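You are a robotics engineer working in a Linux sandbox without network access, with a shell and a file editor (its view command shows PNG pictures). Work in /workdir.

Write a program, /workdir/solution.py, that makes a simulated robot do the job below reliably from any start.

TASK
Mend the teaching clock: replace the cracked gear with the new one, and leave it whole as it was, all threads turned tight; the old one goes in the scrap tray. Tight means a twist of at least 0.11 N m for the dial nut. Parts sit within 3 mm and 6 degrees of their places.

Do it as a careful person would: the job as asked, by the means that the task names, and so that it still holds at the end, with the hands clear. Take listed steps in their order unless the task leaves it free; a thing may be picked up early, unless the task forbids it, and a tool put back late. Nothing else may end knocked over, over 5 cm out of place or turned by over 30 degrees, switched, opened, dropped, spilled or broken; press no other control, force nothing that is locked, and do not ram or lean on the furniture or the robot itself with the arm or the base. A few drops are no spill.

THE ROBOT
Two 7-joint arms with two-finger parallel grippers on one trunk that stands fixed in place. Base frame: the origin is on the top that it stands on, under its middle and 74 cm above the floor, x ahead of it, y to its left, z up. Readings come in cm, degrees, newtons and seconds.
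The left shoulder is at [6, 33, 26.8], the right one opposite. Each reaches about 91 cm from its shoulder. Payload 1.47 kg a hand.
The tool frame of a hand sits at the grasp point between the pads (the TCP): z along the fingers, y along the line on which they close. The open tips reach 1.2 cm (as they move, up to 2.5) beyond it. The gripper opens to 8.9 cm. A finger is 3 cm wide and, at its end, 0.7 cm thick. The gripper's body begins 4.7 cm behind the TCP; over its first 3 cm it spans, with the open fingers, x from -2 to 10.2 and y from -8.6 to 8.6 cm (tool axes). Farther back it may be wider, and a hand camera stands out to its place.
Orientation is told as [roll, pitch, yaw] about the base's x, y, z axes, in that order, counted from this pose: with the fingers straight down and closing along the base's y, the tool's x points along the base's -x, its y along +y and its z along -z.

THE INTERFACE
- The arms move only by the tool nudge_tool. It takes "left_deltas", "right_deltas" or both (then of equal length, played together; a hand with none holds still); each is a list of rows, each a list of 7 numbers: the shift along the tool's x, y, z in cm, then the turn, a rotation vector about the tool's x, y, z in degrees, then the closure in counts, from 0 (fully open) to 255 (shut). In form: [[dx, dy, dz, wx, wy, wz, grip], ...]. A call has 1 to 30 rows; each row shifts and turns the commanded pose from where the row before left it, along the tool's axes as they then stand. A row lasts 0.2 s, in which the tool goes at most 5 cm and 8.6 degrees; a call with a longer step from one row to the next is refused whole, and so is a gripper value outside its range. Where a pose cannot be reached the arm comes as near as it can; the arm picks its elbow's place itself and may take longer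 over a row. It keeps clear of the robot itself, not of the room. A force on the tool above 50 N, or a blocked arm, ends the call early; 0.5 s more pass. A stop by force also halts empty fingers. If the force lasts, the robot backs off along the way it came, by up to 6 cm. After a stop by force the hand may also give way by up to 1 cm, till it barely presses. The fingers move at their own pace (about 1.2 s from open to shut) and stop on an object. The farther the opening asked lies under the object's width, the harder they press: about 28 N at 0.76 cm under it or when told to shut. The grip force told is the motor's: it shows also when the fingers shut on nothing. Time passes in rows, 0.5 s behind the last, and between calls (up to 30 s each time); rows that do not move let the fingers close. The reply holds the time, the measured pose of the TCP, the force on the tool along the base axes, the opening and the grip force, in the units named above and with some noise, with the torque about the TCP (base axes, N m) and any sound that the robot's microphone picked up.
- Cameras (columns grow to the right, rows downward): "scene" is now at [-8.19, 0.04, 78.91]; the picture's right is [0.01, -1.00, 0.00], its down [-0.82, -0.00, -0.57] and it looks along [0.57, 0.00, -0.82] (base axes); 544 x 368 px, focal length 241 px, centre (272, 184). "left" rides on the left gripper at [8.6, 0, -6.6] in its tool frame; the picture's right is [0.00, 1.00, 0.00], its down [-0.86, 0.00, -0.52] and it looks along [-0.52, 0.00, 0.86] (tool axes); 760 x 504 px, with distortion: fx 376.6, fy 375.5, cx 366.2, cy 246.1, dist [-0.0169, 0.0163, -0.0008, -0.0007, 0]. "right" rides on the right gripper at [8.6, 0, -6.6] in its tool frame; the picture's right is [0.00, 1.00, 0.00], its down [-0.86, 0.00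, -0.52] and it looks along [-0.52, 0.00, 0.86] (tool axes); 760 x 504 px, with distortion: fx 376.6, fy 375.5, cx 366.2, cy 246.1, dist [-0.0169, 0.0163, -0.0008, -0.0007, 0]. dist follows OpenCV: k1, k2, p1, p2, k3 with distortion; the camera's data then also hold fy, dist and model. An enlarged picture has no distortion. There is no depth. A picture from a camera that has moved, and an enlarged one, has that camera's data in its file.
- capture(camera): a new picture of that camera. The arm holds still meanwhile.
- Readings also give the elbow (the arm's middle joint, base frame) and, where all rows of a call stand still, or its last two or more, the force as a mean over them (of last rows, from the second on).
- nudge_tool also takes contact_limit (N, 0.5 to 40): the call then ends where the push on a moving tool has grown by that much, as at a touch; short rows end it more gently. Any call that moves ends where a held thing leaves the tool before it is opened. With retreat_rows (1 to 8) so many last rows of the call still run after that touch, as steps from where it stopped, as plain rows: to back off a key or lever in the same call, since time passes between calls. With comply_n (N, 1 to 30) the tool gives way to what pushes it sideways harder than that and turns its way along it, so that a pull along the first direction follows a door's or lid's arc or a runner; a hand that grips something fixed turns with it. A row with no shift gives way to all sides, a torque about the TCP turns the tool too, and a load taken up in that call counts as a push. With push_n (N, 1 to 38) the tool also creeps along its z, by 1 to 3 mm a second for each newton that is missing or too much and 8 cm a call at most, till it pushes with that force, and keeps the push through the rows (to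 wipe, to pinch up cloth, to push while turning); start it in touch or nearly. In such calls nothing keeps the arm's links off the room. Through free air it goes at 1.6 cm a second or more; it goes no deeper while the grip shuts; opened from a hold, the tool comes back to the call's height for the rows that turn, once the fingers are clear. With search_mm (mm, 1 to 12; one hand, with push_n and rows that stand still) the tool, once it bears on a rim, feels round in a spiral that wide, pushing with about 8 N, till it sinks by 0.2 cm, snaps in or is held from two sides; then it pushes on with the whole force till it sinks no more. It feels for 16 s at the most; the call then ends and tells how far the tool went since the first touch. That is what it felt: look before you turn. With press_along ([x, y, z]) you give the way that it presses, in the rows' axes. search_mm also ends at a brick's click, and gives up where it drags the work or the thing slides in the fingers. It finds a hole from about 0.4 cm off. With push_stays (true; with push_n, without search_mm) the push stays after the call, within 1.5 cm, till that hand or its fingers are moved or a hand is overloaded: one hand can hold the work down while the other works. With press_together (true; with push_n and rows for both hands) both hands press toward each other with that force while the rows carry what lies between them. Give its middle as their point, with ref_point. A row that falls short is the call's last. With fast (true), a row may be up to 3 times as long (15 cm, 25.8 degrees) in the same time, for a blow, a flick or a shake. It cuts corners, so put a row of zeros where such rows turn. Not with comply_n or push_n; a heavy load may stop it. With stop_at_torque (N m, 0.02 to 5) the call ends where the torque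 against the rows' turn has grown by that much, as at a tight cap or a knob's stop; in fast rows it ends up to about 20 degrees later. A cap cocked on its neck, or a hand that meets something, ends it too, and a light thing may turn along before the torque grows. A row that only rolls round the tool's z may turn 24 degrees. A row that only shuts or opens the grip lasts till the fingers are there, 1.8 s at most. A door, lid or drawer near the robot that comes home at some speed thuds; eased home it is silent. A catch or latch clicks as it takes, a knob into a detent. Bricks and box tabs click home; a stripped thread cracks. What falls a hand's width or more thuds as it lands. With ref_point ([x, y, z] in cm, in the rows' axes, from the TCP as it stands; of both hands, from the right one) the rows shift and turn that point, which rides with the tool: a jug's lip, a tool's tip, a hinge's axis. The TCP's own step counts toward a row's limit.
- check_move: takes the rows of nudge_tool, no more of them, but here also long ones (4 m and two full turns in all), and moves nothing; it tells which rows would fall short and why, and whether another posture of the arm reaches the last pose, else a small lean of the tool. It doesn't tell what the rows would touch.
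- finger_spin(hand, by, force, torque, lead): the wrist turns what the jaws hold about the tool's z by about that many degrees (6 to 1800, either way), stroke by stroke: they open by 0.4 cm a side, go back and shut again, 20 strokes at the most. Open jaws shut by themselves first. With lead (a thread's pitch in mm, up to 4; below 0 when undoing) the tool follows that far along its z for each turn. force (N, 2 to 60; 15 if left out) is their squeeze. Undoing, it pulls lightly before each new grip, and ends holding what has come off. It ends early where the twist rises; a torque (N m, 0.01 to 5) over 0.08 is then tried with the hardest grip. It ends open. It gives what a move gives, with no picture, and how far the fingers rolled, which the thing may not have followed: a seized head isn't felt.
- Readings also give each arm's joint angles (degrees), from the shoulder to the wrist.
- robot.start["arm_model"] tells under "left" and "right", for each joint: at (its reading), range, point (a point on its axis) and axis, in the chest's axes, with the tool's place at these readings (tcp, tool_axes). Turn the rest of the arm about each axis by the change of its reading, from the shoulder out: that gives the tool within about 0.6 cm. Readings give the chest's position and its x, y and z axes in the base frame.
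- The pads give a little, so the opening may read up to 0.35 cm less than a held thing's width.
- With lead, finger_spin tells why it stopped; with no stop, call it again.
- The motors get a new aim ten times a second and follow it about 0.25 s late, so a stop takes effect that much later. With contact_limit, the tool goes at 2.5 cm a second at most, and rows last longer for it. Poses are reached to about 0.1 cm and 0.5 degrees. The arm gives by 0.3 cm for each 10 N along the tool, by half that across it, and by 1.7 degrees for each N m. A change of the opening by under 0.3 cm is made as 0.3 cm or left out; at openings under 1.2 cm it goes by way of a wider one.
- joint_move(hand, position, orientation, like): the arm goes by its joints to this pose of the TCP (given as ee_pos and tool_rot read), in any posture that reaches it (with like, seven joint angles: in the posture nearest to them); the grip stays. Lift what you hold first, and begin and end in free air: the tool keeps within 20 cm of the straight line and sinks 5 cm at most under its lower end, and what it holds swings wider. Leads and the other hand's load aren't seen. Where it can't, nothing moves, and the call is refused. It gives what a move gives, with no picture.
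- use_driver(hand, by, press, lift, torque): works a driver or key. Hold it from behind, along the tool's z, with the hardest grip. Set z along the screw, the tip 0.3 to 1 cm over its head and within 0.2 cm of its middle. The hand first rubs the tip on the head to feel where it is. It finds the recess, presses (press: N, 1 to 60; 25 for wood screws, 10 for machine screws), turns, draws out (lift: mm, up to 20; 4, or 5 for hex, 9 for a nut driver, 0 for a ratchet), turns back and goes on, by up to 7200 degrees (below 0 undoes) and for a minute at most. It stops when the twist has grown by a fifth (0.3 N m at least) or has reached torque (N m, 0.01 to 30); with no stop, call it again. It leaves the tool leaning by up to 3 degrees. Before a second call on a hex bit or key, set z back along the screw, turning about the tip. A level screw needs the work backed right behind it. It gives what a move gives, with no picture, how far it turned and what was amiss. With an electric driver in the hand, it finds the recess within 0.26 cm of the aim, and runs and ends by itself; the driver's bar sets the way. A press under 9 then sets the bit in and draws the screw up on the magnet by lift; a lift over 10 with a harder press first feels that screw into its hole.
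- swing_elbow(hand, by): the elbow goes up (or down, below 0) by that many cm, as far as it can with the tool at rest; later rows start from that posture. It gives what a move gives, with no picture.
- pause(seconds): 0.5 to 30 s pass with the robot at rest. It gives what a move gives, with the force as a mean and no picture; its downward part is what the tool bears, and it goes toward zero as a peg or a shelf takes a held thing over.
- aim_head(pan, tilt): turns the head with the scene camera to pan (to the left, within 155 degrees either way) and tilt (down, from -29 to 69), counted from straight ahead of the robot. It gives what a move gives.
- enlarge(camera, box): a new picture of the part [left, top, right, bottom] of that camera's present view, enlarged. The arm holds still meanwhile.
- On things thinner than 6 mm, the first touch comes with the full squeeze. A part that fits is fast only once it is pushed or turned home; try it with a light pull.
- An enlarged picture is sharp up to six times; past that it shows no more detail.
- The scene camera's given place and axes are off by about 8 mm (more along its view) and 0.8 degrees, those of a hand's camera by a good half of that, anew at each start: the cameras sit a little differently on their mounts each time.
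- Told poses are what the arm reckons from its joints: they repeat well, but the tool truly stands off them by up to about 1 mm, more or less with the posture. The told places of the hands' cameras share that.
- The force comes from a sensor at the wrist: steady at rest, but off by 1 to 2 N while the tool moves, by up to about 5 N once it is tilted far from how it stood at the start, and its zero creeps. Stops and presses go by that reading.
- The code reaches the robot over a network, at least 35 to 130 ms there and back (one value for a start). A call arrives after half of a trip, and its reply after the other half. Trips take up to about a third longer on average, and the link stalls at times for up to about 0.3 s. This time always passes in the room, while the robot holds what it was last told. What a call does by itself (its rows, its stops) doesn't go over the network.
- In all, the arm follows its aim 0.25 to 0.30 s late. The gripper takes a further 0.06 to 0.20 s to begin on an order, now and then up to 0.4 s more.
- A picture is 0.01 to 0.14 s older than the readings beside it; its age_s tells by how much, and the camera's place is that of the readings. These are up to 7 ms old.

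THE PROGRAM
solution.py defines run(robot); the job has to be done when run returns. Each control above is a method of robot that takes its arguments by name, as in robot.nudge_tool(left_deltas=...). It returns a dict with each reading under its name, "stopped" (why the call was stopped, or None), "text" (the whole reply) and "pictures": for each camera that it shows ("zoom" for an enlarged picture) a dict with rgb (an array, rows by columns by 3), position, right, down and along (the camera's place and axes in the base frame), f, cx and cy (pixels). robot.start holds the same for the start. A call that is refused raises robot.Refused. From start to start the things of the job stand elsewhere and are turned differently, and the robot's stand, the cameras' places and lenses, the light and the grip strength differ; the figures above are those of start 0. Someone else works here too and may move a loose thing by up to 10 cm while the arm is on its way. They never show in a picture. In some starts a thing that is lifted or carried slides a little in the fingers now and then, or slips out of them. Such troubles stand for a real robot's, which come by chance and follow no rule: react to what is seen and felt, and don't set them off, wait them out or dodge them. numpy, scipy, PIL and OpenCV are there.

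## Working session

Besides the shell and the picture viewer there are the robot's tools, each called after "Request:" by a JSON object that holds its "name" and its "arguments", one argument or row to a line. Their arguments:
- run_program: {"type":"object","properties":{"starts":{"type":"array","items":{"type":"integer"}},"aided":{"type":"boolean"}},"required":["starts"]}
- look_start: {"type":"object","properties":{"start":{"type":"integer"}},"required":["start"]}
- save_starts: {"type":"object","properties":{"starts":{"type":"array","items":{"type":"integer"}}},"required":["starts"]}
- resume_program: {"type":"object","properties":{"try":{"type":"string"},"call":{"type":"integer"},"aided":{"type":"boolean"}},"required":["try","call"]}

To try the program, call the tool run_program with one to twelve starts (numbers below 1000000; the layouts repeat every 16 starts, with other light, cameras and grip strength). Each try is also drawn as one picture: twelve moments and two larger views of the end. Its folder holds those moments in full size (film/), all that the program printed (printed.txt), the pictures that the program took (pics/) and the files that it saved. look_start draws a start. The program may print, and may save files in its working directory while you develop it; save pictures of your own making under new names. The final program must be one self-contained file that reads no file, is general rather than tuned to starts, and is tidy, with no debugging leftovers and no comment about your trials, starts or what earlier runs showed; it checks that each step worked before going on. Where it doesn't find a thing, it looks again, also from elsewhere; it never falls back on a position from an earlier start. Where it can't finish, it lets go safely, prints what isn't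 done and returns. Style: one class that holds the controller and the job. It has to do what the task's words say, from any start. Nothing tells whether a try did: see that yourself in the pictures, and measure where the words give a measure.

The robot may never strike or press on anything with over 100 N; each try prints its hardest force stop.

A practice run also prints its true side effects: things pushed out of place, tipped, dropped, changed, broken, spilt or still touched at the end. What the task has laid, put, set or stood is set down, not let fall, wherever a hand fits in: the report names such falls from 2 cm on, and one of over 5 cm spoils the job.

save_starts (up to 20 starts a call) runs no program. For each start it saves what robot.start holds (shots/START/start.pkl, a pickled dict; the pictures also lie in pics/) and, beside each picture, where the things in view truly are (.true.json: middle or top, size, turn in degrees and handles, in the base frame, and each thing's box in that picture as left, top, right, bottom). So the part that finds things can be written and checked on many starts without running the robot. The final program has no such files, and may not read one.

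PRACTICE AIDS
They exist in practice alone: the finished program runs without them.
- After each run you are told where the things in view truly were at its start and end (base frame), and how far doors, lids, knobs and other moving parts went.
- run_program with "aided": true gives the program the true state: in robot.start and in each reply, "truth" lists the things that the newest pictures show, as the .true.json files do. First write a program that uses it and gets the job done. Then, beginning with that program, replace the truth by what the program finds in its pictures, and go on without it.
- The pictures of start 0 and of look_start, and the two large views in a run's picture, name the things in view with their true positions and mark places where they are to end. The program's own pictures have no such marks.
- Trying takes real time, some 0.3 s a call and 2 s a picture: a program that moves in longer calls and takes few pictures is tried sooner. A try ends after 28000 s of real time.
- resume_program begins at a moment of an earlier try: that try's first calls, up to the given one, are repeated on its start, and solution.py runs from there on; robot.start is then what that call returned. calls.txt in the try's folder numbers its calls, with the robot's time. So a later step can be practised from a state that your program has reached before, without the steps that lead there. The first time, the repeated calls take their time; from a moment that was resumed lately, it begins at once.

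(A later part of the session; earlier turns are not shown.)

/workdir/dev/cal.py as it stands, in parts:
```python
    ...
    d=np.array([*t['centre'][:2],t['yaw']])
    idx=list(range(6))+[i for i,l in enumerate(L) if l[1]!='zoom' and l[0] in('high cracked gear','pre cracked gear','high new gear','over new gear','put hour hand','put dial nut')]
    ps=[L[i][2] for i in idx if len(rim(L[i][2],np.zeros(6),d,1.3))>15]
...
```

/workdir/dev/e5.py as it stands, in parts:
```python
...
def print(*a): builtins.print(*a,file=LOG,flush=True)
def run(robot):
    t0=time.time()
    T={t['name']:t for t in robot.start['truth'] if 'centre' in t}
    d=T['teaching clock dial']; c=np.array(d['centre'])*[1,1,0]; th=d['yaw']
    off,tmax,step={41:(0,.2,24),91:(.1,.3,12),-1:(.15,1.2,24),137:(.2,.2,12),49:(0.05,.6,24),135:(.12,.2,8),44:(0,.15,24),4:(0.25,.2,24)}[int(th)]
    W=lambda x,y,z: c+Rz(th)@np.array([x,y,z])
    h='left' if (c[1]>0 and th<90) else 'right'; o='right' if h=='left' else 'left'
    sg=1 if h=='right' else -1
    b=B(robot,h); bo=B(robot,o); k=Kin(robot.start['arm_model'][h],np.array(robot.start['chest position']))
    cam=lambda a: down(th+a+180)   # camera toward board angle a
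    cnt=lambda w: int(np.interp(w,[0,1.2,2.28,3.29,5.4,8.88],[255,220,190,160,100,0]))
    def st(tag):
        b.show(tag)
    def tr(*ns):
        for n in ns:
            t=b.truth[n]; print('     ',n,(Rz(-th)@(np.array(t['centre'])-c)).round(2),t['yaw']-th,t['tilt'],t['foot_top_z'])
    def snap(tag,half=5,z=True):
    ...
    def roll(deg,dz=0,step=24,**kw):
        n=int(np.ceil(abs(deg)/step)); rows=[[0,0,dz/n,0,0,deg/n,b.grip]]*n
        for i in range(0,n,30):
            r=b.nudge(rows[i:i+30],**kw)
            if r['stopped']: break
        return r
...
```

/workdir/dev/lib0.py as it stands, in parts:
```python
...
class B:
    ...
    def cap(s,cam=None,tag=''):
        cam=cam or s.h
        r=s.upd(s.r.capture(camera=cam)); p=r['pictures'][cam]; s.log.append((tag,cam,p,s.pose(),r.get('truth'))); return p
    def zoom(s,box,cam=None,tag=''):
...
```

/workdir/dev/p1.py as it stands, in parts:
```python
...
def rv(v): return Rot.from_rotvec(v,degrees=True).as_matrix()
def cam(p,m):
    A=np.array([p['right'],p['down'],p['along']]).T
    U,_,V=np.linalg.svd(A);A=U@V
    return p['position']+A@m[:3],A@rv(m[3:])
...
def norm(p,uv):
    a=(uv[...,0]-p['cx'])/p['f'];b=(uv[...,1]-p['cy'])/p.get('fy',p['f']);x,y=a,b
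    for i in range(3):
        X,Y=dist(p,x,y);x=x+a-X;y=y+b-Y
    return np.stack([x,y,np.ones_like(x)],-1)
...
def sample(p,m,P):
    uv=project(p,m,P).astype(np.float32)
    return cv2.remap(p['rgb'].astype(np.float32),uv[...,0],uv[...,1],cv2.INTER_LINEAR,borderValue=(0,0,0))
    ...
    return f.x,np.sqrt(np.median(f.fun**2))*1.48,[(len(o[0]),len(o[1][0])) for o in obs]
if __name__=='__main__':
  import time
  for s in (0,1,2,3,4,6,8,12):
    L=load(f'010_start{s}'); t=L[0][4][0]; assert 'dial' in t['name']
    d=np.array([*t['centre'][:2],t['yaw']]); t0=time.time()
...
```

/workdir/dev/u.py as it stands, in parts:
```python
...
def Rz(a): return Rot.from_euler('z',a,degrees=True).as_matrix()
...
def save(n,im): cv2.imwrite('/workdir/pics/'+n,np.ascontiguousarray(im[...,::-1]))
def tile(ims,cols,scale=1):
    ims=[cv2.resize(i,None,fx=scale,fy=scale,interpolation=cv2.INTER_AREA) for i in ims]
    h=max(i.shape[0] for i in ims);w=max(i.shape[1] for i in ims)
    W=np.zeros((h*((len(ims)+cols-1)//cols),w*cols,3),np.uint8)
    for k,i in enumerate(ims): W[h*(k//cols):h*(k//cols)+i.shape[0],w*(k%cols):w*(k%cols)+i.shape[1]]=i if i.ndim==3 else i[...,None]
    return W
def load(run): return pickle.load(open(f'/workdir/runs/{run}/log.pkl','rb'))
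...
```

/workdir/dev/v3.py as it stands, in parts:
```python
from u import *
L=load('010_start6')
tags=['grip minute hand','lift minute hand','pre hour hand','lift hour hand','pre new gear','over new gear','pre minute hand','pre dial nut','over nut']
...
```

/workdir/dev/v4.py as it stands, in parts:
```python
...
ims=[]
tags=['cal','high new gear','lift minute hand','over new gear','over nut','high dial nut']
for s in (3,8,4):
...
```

View /workdir/pics/a.png

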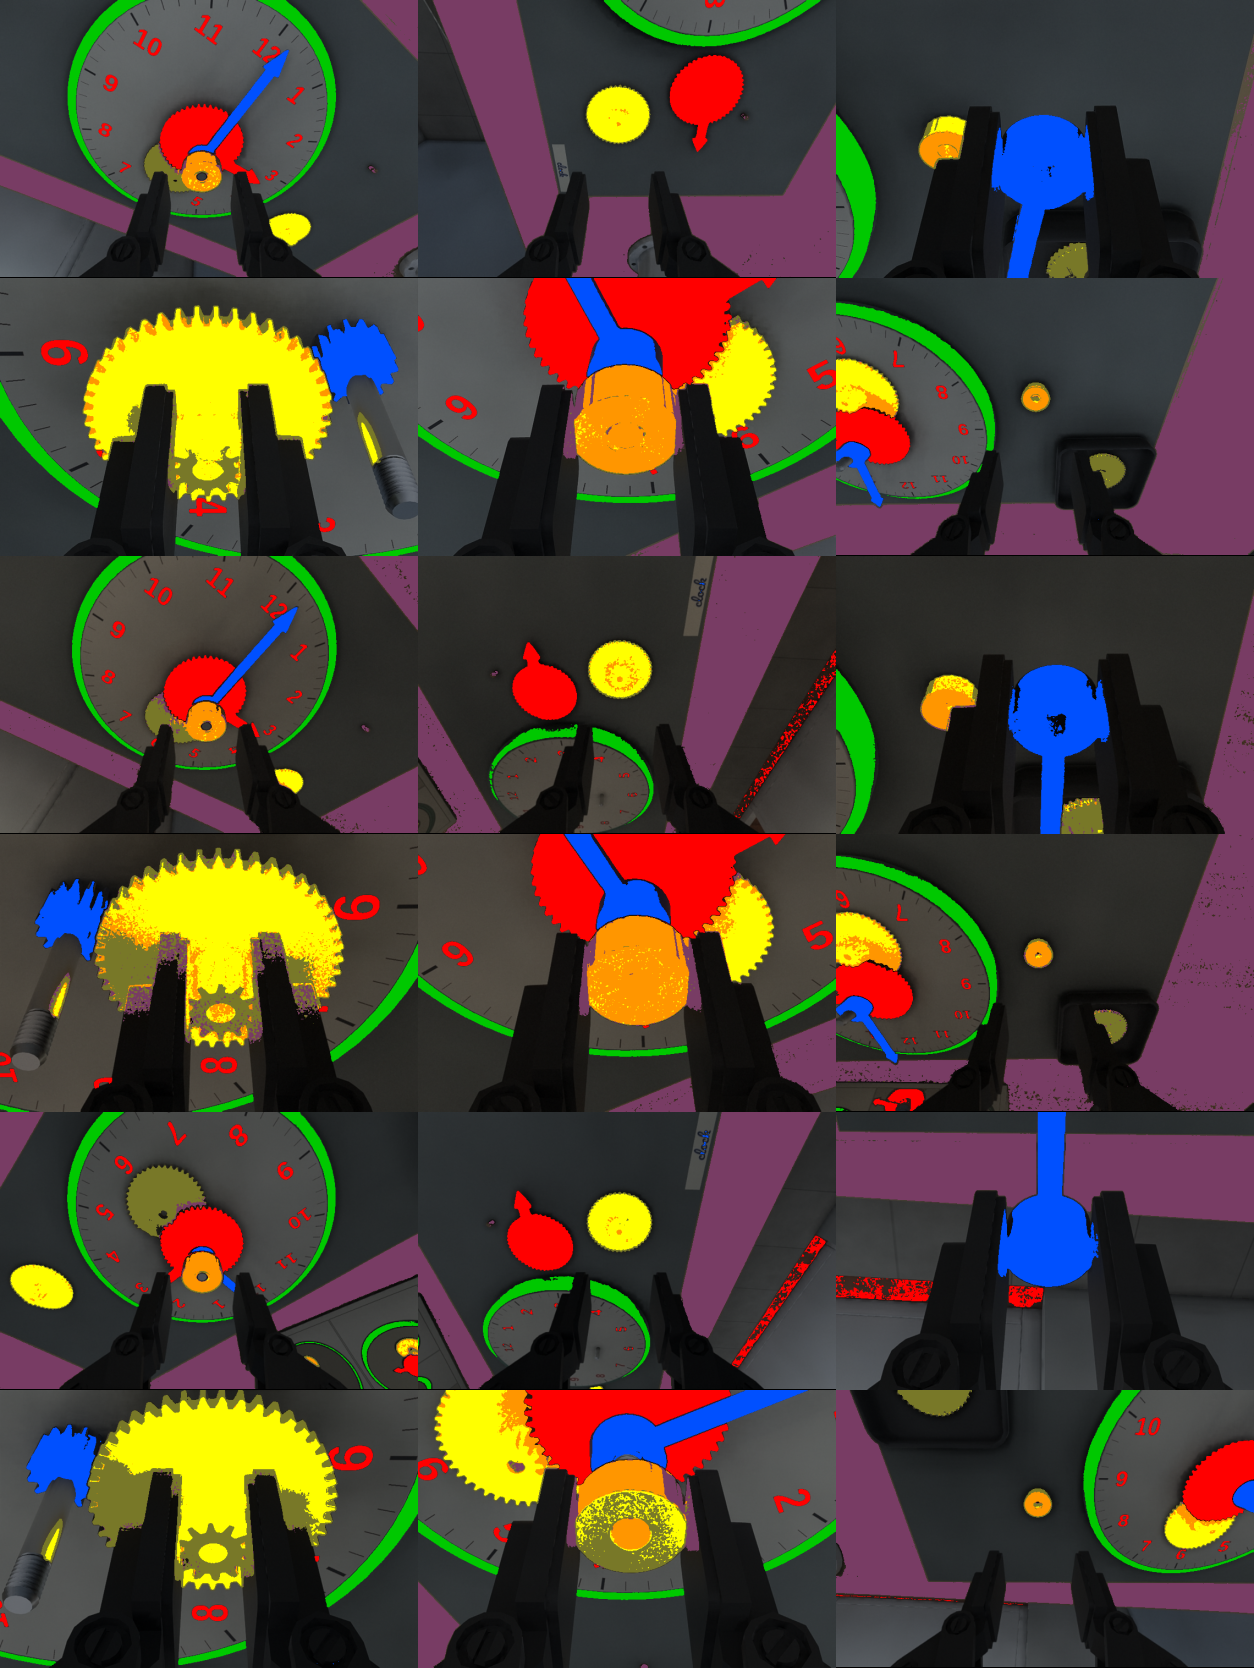

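```bash
cd /workdir/dev; cat > p2.py <<'E'
from p1 import *
C=pickle.load(open('cal.pkl','rb'))
def hs(rgb,w):
    c=cv2.GaussianBlur(rgb.astype(np.float32),(0,0),.7)*(w.mean()/w).astype(np.float32)+4
    return cv2.cvtColor(c/255,cv2.COLOR_RGB2HSV)
COL={'minute hand':(205,250,.33),'hour hand':(338,374,.33),'new gear':(38,62,.42),'dial nut':(25,56,.45),'cracked gear':(41,62,.28)}
def mask(h,n):
    a,b,s=COL[n]; return (((h[...,0]-a)%360<b-a)&(h[...,1]>s)).astype(np.uint8)
def arrow(w,neck,barb,tip,z0,z1):
    return [(np.array([[0,-w],[neck,-w],[neck,w],[0,w]]),z0,z1),(np.array([[neck,-barb],[tip,0],[neck,barb]]),z0,z1)]
def shape(n,k):
    if n=='minute hand': return [(k[0],0,k[1])]+arrow(*k[2:])
    if n=='hour hand': return [(k[0],0,k[1]),(1.1,0,2.1)]+arrow(*k[2:])
    if n=='dial nut': return [(k[0],0,k[1])]
    return [(k[0],0,k[1]),(.95,0,2.1)]
K={'minute hand':[1.1,1.1,.3,7.9,.6,9.2,.2,.5],'hour hand':[3.5,.4,.45,4.7,.8,6.15,1.5,1.8],'dial nut':[1.4,1.2],'new gear':[3.3,.4],'cracked gear':[3.3,.4]}
def gap(sh,P,R,o,d):
    o=(o-P)@R;d=d@R;s=d[:,:2]/d[:,2:];out=[]
    for g,z0,z1 in sh:
        a=o[:2]+s*(z0-o[2]);b=s*(z1-z0)
        if np.ndim(g)==0:
            t=np.clip(-(a*b).sum(1)/((b*b).sum(1)+1e-9),0,1); out.append(np.linalg.norm(a+t[:,None]*b,axis=1)-g)
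        else:
            e=np.roll(g,-1,0)-g;N=np.c_[e[:,1],-e[:,0]]/np.linalg.norm(e,axis=1)[:,None];c=(N*g).sum(1)
            out+=[((a+t*b)@N.T-c).max(1) for t in (0,.5,1)]
    return np.min(out,0)
def contour(p,w,n,m,P,R,sh,band=.5):
    h=hs(p['rgb'],w);M=mask(h,n);o,A=cam(p,m)
    if 'gear' in n or 'hour' in n:
        r=max(1,int(round(.3*p['f']/np.linalg.norm(P-o)))); M=cv2.morphologyEx(M,cv2.MORPH_CLOSE,cv2.getStructuringElement(cv2.MORPH_ELLIPSE,(2*r+1,2*r+1)))
    M=M>0
    y,x=np.nonzero(M[:,1:]!=M[:,:-1]);y2,x2=np.nonzero(M[1:]!=M[:-1]);uv=np.r_[np.c_[x+.5,y],np.c_[x2,y2+.5]]
    V=cv2.erode(cv2.blur(h[...,2],(3,3)),np.ones((7,7)))
    uv=uv[V[uv[:,1].astype(int),uv[:,0].astype(int)]>.14] if n!='minute hand' else uv
    d=norm(p,uv)@A.T; k=np.abs(gap(sh,P,R,o,d))<band
    uv=uv[k];d=d[k];st=max(1,len(d)//400)
    return o,d[::st],uv[::st]
def tpose(t,n):
    R=Rz(t['yaw']); off={'minute hand':4.05,'hour hand':1.4}.get(n,0)
    return np.array([*t['centre'][:2],t['foot_top_z'][0]])-R[:,0]*off,R
if __name__=='__main__':
  for n in ('dial nut','new gear','hour hand','minute hand'):
    for s in (1,2,3,6,8,12):
        L=load(f'010_start{s}');m,d,w=C[s];tags=[l[0] for l in L]
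        if n=='new gear': i0=0;i1=tags.index('grip new gear')
        else: i0=tags.index('put '+n); i1=i0+tags[i0:].index('grip '+n)
        t=[t for l in L[i0:i1] for t in l[4] if t['name']==n and 'centre' in t][-1]; P,R=tpose(t,n); k=np.array(K[n],float)
        if n=='minute hand': R=R@rv([0,t['tilt'],0]);P[2]+=.1
        obs=[]
        for l in L[i0:i1]:
            o,dd,uv=contour(l[2],w,n,m,P,R,shape(n,k),.4)
            if len(dd)>120 and np.linalg.norm(o-P)<32: obs.append((o,dd))
        nk=len(k);no=len(obs)
        def F(x):
            sh=shape(n,x[:nk]);RR=R@rv([0,x[nk+1]*(n=='minute hand'),x[nk]]);sf=x[nk+2:nk+5];e=x[nk+5:].reshape(-1,3)
            return np.concatenate([gap(sh,P+sf+e[i],RR,o,dd)*15/np.linalg.norm(o-P) for i,(o,dd) in enumerate(obs)]+[2*e.ravel(),.02*(x[:nk]-k),[.01*x[nk],.01*x[nk+1],.3*sf[2]]])
        x=np.r_[k,np.zeros(5+3*no)]
        for sc in(.1,.03): f=least_squares(F,x,loss='cauchy',f_scale=sc,max_nfev=15);x=f.x
        print(n,s,no,x[:nk].round(2),x[nk:nk+5].round(2),t['tilt'],np.median(abs(f.fun)).round(3),flush=True)
E
time python p2.py
```

```text
dial nut 1 23 [1.28 1.15] [-0.    0.   -0.11  0.07  0.09] 0 0.014
dial nut 2 29 [1.29 1.16] [-0.    0.   -0.   -0.03  0.19] 0 0.015
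dial nut 3 13 [1.31 1.14] [-0.    0.   -0.17  0.25  0.38] 0 0.014
dial nut 6 26 [1.29 1.14] [ 0.   -0.   -0.01 -0.02  0.15] 0 0.014
dial nut 8 20 [1.32 1.15] [0.   0.   0.21 0.09 0.36] 0 0.012
dial nut 12 24 [1.26 1.13] [ 0.    0.   -0.27  0.2   0.46] 0 0.013
new gear 1 7 [3.26 0.32] [-0.   -0.   -0.04  0.07  0.22] 0 0.017
new gear 2 10 [3.54 0.28] [-0.    0.    1.5  -0.   -1.22] 0 0.014
new gear 3 10 [3.27 0.29] [-0.   -0.   -0.04  0.01  0.13] 0 0.015
new gear 6 6 [3.28 0.23] [ 0.   -0.   -0.03 -0.08  0.2 ] 0 0.016
new gear 8 7 [3.27 0.24] [ 0.   -0.   -0.03  0.01  0.17] 0 0.015
new gear 12 9 [3.27 0.2 ] [-0.   -0.    0.19 -0.1   0.24] 0 0.015
hour hand 1 11 [3.45 0.49 0.43 4.59 0.82 6.22 1.29 1.58] [ 0.03  0.   -0.03  0.1   0.02] 0 0.015
hour hand 2 11 [3.6  0.39 0.47 4.77 0.86 6.46 1.2  1.49] [ 0.35 -0.   -0.64  0.34 -0.47] 0 0.014
hour hand 3 11 [3.63 0.33 0.44 4.76 0.86 6.49 1.18 1.5 ] [ 0.33  0.   -0.49 -0.12 -0.36] 0 0.017
hour hand 6 10 [3.46 0.49 0.45 4.58 0.82 6.21 1.26 1.55] [ 0.51 -0.   -0.04 -0.06  0.01] 0 0.014
hour hand 8 11 [3.47 0.46 0.47 4.58 0.83 6.23 1.26 1.55] [-0.23 -0.   -0.09 -0.    0.06] 0 0.012
hour hand 12 11 [3.6  0.4  0.47 4.78 0.86 6.48 1.21 1.51] [ 0.19 -0.    0.27 -0.41 -0.44] 0 0.014
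minute hand 1 5 [1.13 1.12 0.35 7.3  0.63 8.93 0.39 0.7 ] [-0.52 -1.91 -0.32  0.06 -0.38] 1 0.013
minute hand 2 5 [ 0.15  0.14  0.04  1.01  0.08  1.24 -0.13  0.07] [ 0.83  0.33  0.58  7.88 10.63] 1 0.002
minute hand 3 5 [1.11 1.09 0.35 7.53 0.63 9.17 0.25 0.6 ] [-0.09 -0.53 -0.02 -0.03 -0.09] 1 0.012
minute hand 6 5 [0.09 0.09 0.03 0.62 0.05 0.74 0.04 0.07] [-0.16  0.04  5.17 -5.81 11.18] 1 0.001
minute hand 8 5 [0.   0.   0.   0.01 0.   0.03 0.01 0.01] [-0.26 -0.25  7.16 -5.77 15.21] 1 0.0
minute hand 12 5 [1.1  1.07 0.34 7.11 0.62 8.75 0.49 0.8 ] [-0.07 -0.55 -0.04 -0.18 -0.05] 1 0.01
real	1m6.525s
user	1m46.703s
sys	0m1.117s
```

```bash
cd /workdir/dev; export OMP_NUM_THREADS=1; sed -i 's/\.3\*sf\[2\]/30*sf[2]/; s/P\[2\]+=.1/P[2]=.82/; s/\[2\*e.ravel()/[5*e.ravel()/; s/f=least_squares(F,x,loss=.cauchy.,f_scale=sc,max_nfev=15)/f=least_squares(lambda x:(lambda r:np.r_[sc*np.sign(r[:-npr])*np.sqrt(np.log1p((r[:-npr]\/sc)**2)),r[-npr:]])(F(x)),x,max_nfev=15)/; s/x=np.r_\[k,np.zeros(5+3\*no)\]/x=np.r_[k,np.zeros(5+3*no)];npr=3*no+nk+3/' p2.py; time python p2.py
```

```text
dial nut 1 23 [1.3  1.22] [ 0.    0.   -0.12  0.03  0.  ] 0 0.022
dial nut 2 29 [1.27 1.31] [ 0.   -0.   -0.05 -0.05  0.01] 0 0.024
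dial nut 3 13 [1.31 1.26] [-0.    0.   -0.06 -0.05  0.  ] 0 0.02
dial nut 6 26 [1.29 1.3 ] [-0.   -0.   -0.1  -0.08  0.01] 0 0.021
dial nut 8 20 [1.3 1.3] [-0.   -0.    0.01 -0.02  0.01] 0 0.021
dial nut 12 24 [1.3  1.29] [ 0.   -0.    0.12 -0.14  0.01] 0 0.02
new gear 1 7 [3.21 0.54] [-0.    0.   -0.03  0.12  0.  ] 0 0.023
new gear 2 10 [3.21 0.48] [ 0.    0.   -0.02 -0.03  0.  ] 0 0.024
new gear 3 10 [3.24 0.44] [-0.   -0.   -0.04  0.02  0.  ] 0 0.019
new gear 6 6 [3.24 0.44] [ 0.    0.    0.02 -0.03  0.  ] 0 0.02
new gear 8 7 [3.23 0.5 ] [-0.    0.   -0.    0.01  0.  ] 0 0.02
new gear 12 9 [3.22 0.48] [-0.   -0.    0.18 -0.05  0.  ] 0 0.02
hour hand 1 11 [3.45 0.49 0.42 4.59 0.81 6.21 1.26 1.58] [ 0.05  0.   -0.05  0.07  0.  ] 0 0.016
hour hand 2 11 [3.44 0.49 0.45 4.58 0.82 6.21 1.26 1.54] [ 0.32 -0.   -0.17 -0.01  0.  ] 0 0.015
hour hand 3 11 [3.45 0.49 0.42 4.55 0.82 6.19 1.28 1.6 ] [ 0.23  0.   -0.03 -0.04  0.  ] 0 0.018
hour hand 6 10 [3.46 0.5  0.45 4.59 0.82 6.21 1.27 1.58] [ 0.45  0.   -0.05 -0.07  0.  ] 0 0.014
hour hand 8 11 [3.47 0.49 0.47 4.6  0.82 6.23 1.27 1.58] [-0.22 -0.   -0.11 -0.01  0.  ] 0 0.013
hour hand 12 11 [3.46 0.49 0.45 4.61 0.81 6.23 1.25 1.56] [ 0.19 -0.    0.2  -0.17  0.  ] 0 0.014
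minute hand 1 5 [1.1  1.07 0.35 7.58 0.63 9.24 0.13 0.43] [-0.5  -0.98 -0.02  0.05  0.  ] 1 0.015
minute hand 2 5 [1.11 1.07 0.35 7.62 0.65 9.35 0.22 0.41] [ 0.63 -0.08  0.04 -0.08 -0.  ] 1 0.01
minute hand 3 5 [1.11 1.07 0.35 7.62 0.64 9.27 0.11 0.46] [-0.01 -0.64  0.    0.03 -0.  ] 1 0.013
minute hand 6 5 [1.11 1.04 0.35 7.56 0.63 9.19 0.07 0.4 ] [-0.27 -1.14 -0.12  0.02 -0.  ] 1 0.013
minute hand 8 5 [1.11 1.05 0.34 7.54 0.63 9.23 0.22 0.52] [-0.16 -0.28 -0.04  0.08 -0.  ] 1 0.012
minute hand 12 5 [1.11 1.04 0.34 7.51 0.64 9.17 0.14 0.44] [-0.06 -0.86 -0.02 -0.15 -0.  ] 1 0.011
real	0m59.461s
user	0m58.842s
sys	0m0.984s
```

```bash
cd /workdir/dev; cat > v5.py <<'E'
from u import *
ims=[]
for s in range(16):
    st=pickle.load(open(f'../shots/{s}/start.pkl','rb')); im=st['pictures']['scene']['rgb'].copy(); cv2.putText(im,str(s),(5,25),0,1,(255,0,255),2); ims.append(im)
save('a.png',tile(ims,4,.75))
import glob
for s in sorted(int(x.split('/')[-1]) for x in glob.glob('../shots/*')):
    st=pickle.load(open(f'../shots/{s}/start.pkl','rb')); print(s,s%16,np.round(st['left_ee_pos']),np.round(st['right_ee_pos']),round(st['left_tool_rot'][2]),round(st['right_tool_rot'][2]),st['head pan, tilt'])
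E
python v5.py
```

```text
0 0 [44. 15. 28.] [ 55. -33.  28.] 0 0 [0.3, 55.0]
1 1 [38.  8. 36.] [ 40. -24.  30.] 0 0 [-9.1, 52.2]
2 2 [46.  2. 37.] [ 43. -37.  32.] 0 0 [-12.2, 55.4]
3 3 [43. 18. 31.] [ 38. -11.  33.] 0 0 [7.1, 57.8]
4 4 [46.  1. 33.] [ 35. -30.  34.] 0 0 [-22.4, 55.9]
5 5 [46.  1. 35.] [ 35. -39.  33.] 0 0 [-29.4, 51.2]
6 6 [51.  3. 30.] [ 43. -33.  30.] 0 0 [-16.9, 58.7]
7 7 [46. -3. 35.] [ 55. -33.  22.] 0 0 [-10.1, 56.8]
8 8 [34. 19. 36.] [ 55. -33.  22.] 0 0 [-4.0, 58.3]
9 9 [37. 14. 33.] [ 37. -14.  32.] 0 0 [5.3, 55.2]
10 10 [46.  1. 27.] [ 43. -48.  31.] 0 0 [-18.7, 54.6]
11 11 [44. 15. 27.] [ 42. -28.  29.] 0 0 [1.9, 59.7]
12 12 [41. 22. 26.] [ 36. -16.  33.] 0 0 [1.8, 58.6]
13 13 [39.  5. 32.] [ 67. -33.  22.] 0 0 [-26.6, 60.3]
14 14 [42. 20. 26.] [ 43. -33.  26.] 0 0 [-10.9, 52.8]
15 15 [41. 21. 31.] [ 55. -33.  31.] 0 0 [-1.3, 54.1]
16 0 [38. 10. 35.] [ 67. -33.  22.] 0 0 [-25.4, 58.7]
17 1 [38. 10. 30.] [ 38. -26.  34.] 0 0 [-6.9, 53.3]
18 2 [46.  1. 32.] [ 43. -48.  27.] 0 0 [-15.5, 55.2]
19 3 [43. 16. 28.] [ 37. -13.  33.] 0 0 [-1.8, 57.6]
20 4 [46. -1. 26.] [ 34. -31.  34.] 0 0 [-23.4, 56.5]
21 5 [46. -2. 35.] [ 44. -46.  32.] 0 0 [-19.1, 52.1]
22 6 [39.  6. 34.] [ 67. -33.  22.] 0 0 [-33.7, 59.8]
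23 7 [46.  2. 30.] [ 55. -33.  30.] 0 0 [-31.1, 50.2]
24 8 [41. 22. 31.] [ 55. -33.  32.] 0 0 [-0.9, 58.2]
25 9 [34. 19. 34.] [ 45. -21.  30.] 0 0 [-4.8, 54.3]
27 11 [38.  7. 36.] [ 41. -21.  31.] 0 0 [-16.0, 58.8]
28 12 [36. 16. 36.] [ 38. -10.  34.] 0 0 [1.5, 59.1]
30 14 [35. 17. 33.] [ 67. -33.  22.] 0 0 [-4.2, 54.7]
35 3 [40. 23. 28.] [ 38. -11.  33.] 0 0 [-6.4, 58.2]
41 9 [40. 23. 29.] [ 38. -10.  30.] 0 0 [1.6, 54.8]
43 11 [38. 11. 36.] [ 39. -25.  34.] 0 0 [-9.8, 58.0]
57 9 [36. 15. 34.] [ 44. -14.  29.] 0 0 [-7.4, 55.1]
59 11 [46.  8. 28.] [ 34. -19.  35.] 0 0 [-8.9, 58.3]
73 9 [41. 22. 26.] [ 36. -16.  32.] 0 0 [23.2, 52.2]
75 11 [37. 11. 32.] [ 34. -19.  36.] 0 0 [1.3, 60.1]
```

View /workdir/pics/a.png

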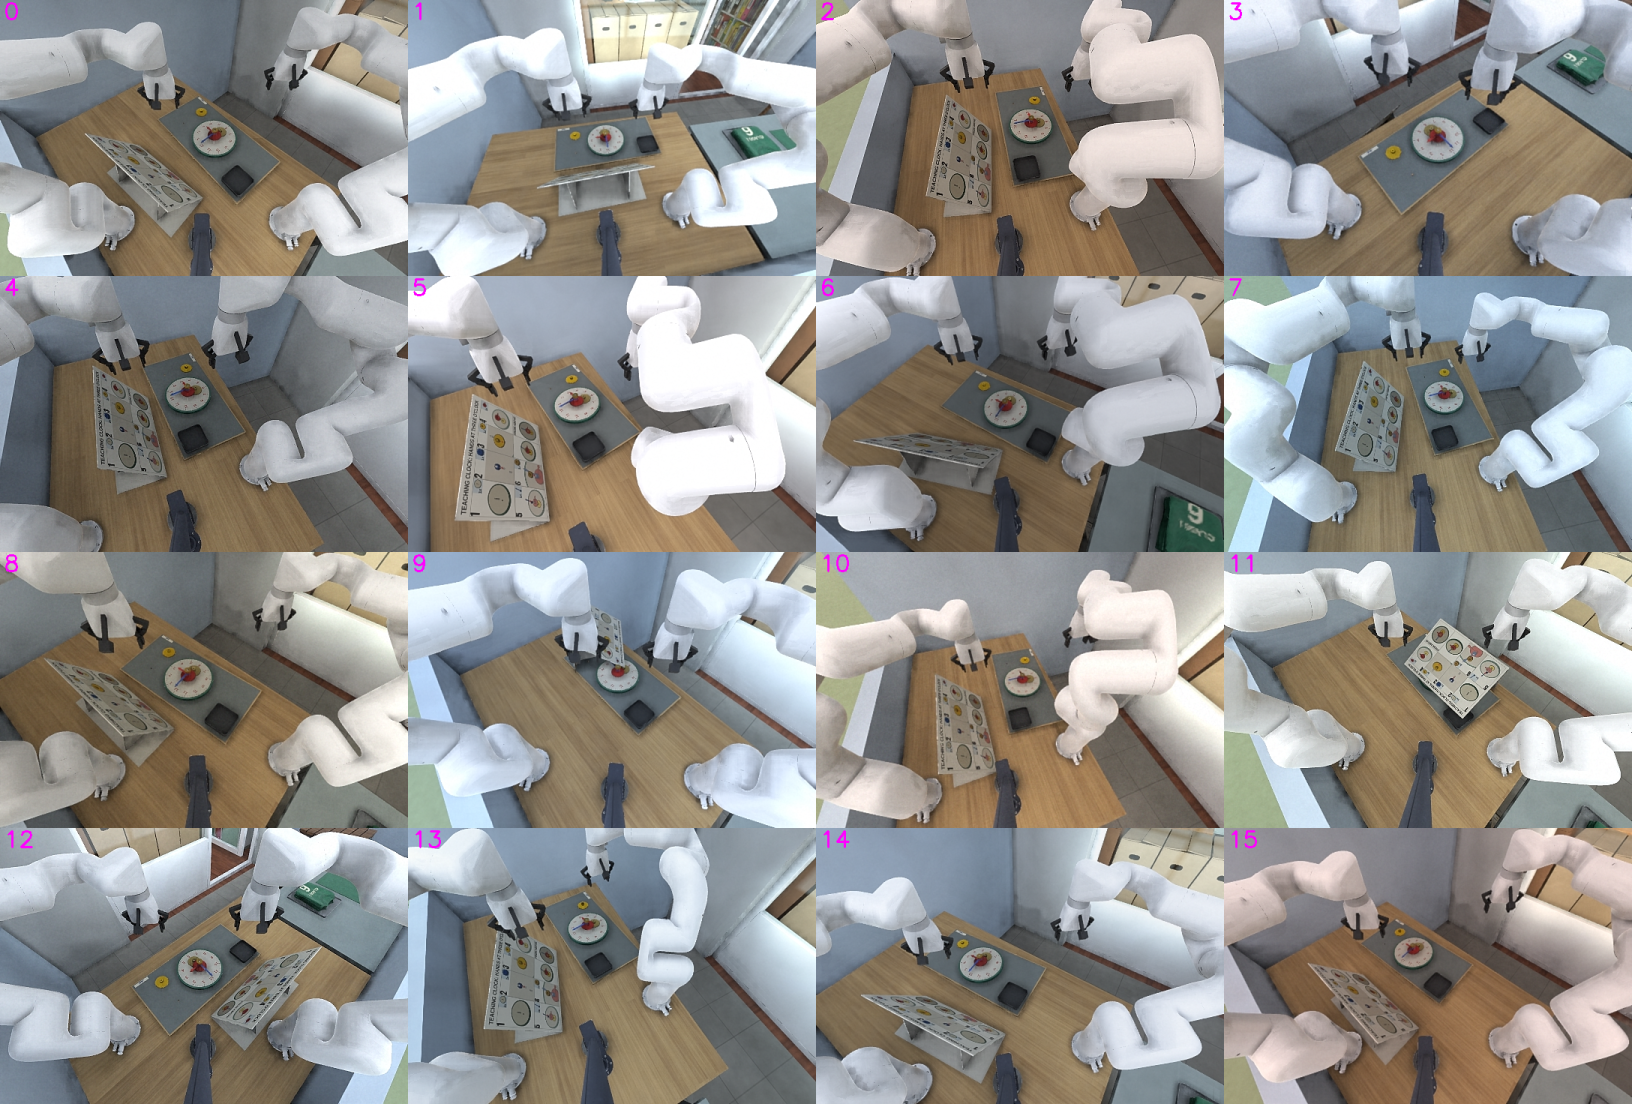

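```bash
cd /workdir/dev; grep -h "^jm" ../runs/010_start*/log.txt | cut -c1-120; grep -hE "^(stroke [4-7]|pull|grip t)" ../runs/010_start2/log.txt | cut -c1-170 | head -14; python - <<'E'
from u import *
st=pickle.load(open('../shots/0/start.pkl','rb'))
for h in ('left','right'):
    m=st['arm_model'][h]; print(h,m['at'],m['range'],np.array(m['axis'])[:2],np.array(m['point'])[:2])
from p1 import *
C=pickle.load(open('cal.pkl','rb'));L=load('010_start6');m,d,w=C[6]
g=(np.arange(600)-299.5)/25;X,Y=np.meshgrid(g,-g)
P=np.stack([X,Y,0*X+2.8],-1)@Rz(d[2]).T+[d[0],d[1],0]
a=sample(L[0][2],m,P).astype(np.uint8)
T=np.zeros((600,600),np.uint8)
for k in range(1,13):
    (tw,th),_=cv2.getTextSize(str(k),0,1.5,4); x=300+25*8.35*np.sin(k*np.pi/6);y=300-25*8.35*np.cos(k*np.pi/6)
    cv2.putText(T,str(k),(int(x-tw/2),int(y+th/2)),0,1.5,255,4)
b=a.copy();b[T>0,2]=255
save('a.png',tile([a,b],2))
E
```

```text
jm t 7.5 [46.63, -6.01, 29.97] [0.0, 0.0, -146.7] F [-0.2, -0.6, 0.7] M [0.09, -0.04, -0.01] op 8.88 0.1 stop None
jm t 9.6 [49.41, -5.8, 29.98] [0.1, -0.2, -148.1] F [0.2, 0.0, -0.2] M [0.0, 0.05, -0.01] op 8.88 0.1 stop None
jm t 7.7 [36.91, 2.86, 30.02] [0.2, -0.2, -130.9] F [0.1, 0.0, 0.1] M [0.01, 0.01, 0.0] op 8.88 0.0 stop None
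jm t 7.3 [51.06, -21.54, 30.03] [-0.1, 0.0, -165.6] F [-0.2, -0.2, -0.1] M [0.02, -0.01, -0.01] op 8.88 0.1 stop None
jm t 8.0 [40.22, 2.26, 29.99] [0.1, 0.1, -134.3] F [-0.5, -0.3, -0.2] M [0.04, -0.07, 0.02] op 8.88 0.0 stop None
jm t 7.9 [51.91, -20.47, 29.98] [0.0, -0.1, -164.8] F [-0.1, 0.1, -0.1] M [-0.02, -0.01, -0.01] op 8.88 0.1 stop None
jm t 8.4 [42.18, -10.15, 30.04] [0.0, 0.0, -147.7] F [0.4, 0.1, 0.1] M [-0.01, 0.07, 0.01] op 8.87 0.0 stop None
jm t 6.8 [44.89, 2.16, 30.0] [0.0, 0.0, 141.5] F [0.1, -0.1, -0.1] M [0.01, 0.01, 0.01] op 8.87 0.1 stop None
grip t 14.9 [51.07, -21.56, 9.99] [-0.1, 0.0, 49.0] F [-1.5, 0.6, 0.4] M [0.01, -0.04, 0.0] op 2.81 27.8 stop None
stroke 4 t 60.8 [51.15, -21.64, 10.54] [-0.2, 0.2, -21.3] F [-0.7, -2.6, -2.1] M [0.01, -0.08, 0.03] op 2.59 28.0 stop None
pull t 61.8 [51.15, -21.64, 10.54] [-0.1, 0.2, -21.4] F [1.9, -0.8, -7.1] M [0.04, -0.11, 0.03] op 2.59 28.5 stop None
stroke 5 t 71.1 [51.07, -21.61, 10.66] [0.1, 0.1, -20.9] F [0.7, -0.3, -3.3] M [0.01, -0.05, -0.01] op 2.81 28.0 stop None
pull t 72.1 [51.07, -21.61, 10.66] [0.1, 0.1, -21.0] F [1.2, 0.1, -5.6] M [-0.02, -0.07, 0.02] op 2.81 27.7 stop None
stroke 6 t 81.7 [51.14, -21.63, 10.79] [0.0, 0.0, -20.9] F [-0.4, -1.4, -0.7] M [-0.03, -0.01, -0.02] op 2.59 28.0 stop None
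pull t 82.7 [51.13, -21.63, 10.79] [0.0, 0.0, -21.0] F [1.6, -0.1, -5.6] M [-0.01, -0.06, 0.02] op 2.59 27.0 stop None
stroke 7 t 92.5 [51.07, -21.58, 10.94] [0.0, 0.1, -21.1] F [-0.2, -0.2, -0.3] M [0.03, -0.02, 0.0] op 2.81 28.1 stop None
pull t 93.5 [51.07, -21.61, 11.14] [0.0, 0.0, -21.2] F [-0.1, -0.1, -0.6] M [0.02, -0.02, 0.0] op 2.81 27.9 stop None
pull2 t 94.4 [51.16, -21.64, 11.33] [0.0, 0.0, -21.2] F [-0.4, 0.0, -0.7] M [0.0, -0.06, -0.01] op 2.81 28.5 stop None
left [66.13, -14.25, -36.6, 119.75, -8.83, 72.04, -146.79] [[-175.0, 175.0], [-116.0, 118.0], [-175.0, 175.0], [-3.0, 181.0], [-175.0, 175.0], [-95.0, 178.0], [-175.0, 175.0]] [[ 0.     0.    -1.   ]
 [ 0.914  0.405  0.   ]] [[ 6. 33.  0.]
 [ 6. 33.  0.]]
right [105.17, -41.51, -81.12, 102.53, -40.91, 86.34, -149.78] [[-175.0, 175.0], [-116.0, 118.0], [-175.0, 175.0], [-3.0, 181.0], [-175.0, 175.0], [-95.0, 178.0], [-175.0, 175.0]] [[ 0.     0.     1.   ]
 [-0.965 -0.262  0.   ]] [[  6. -33.   0.]
 [  6. -33.   0.]]
```

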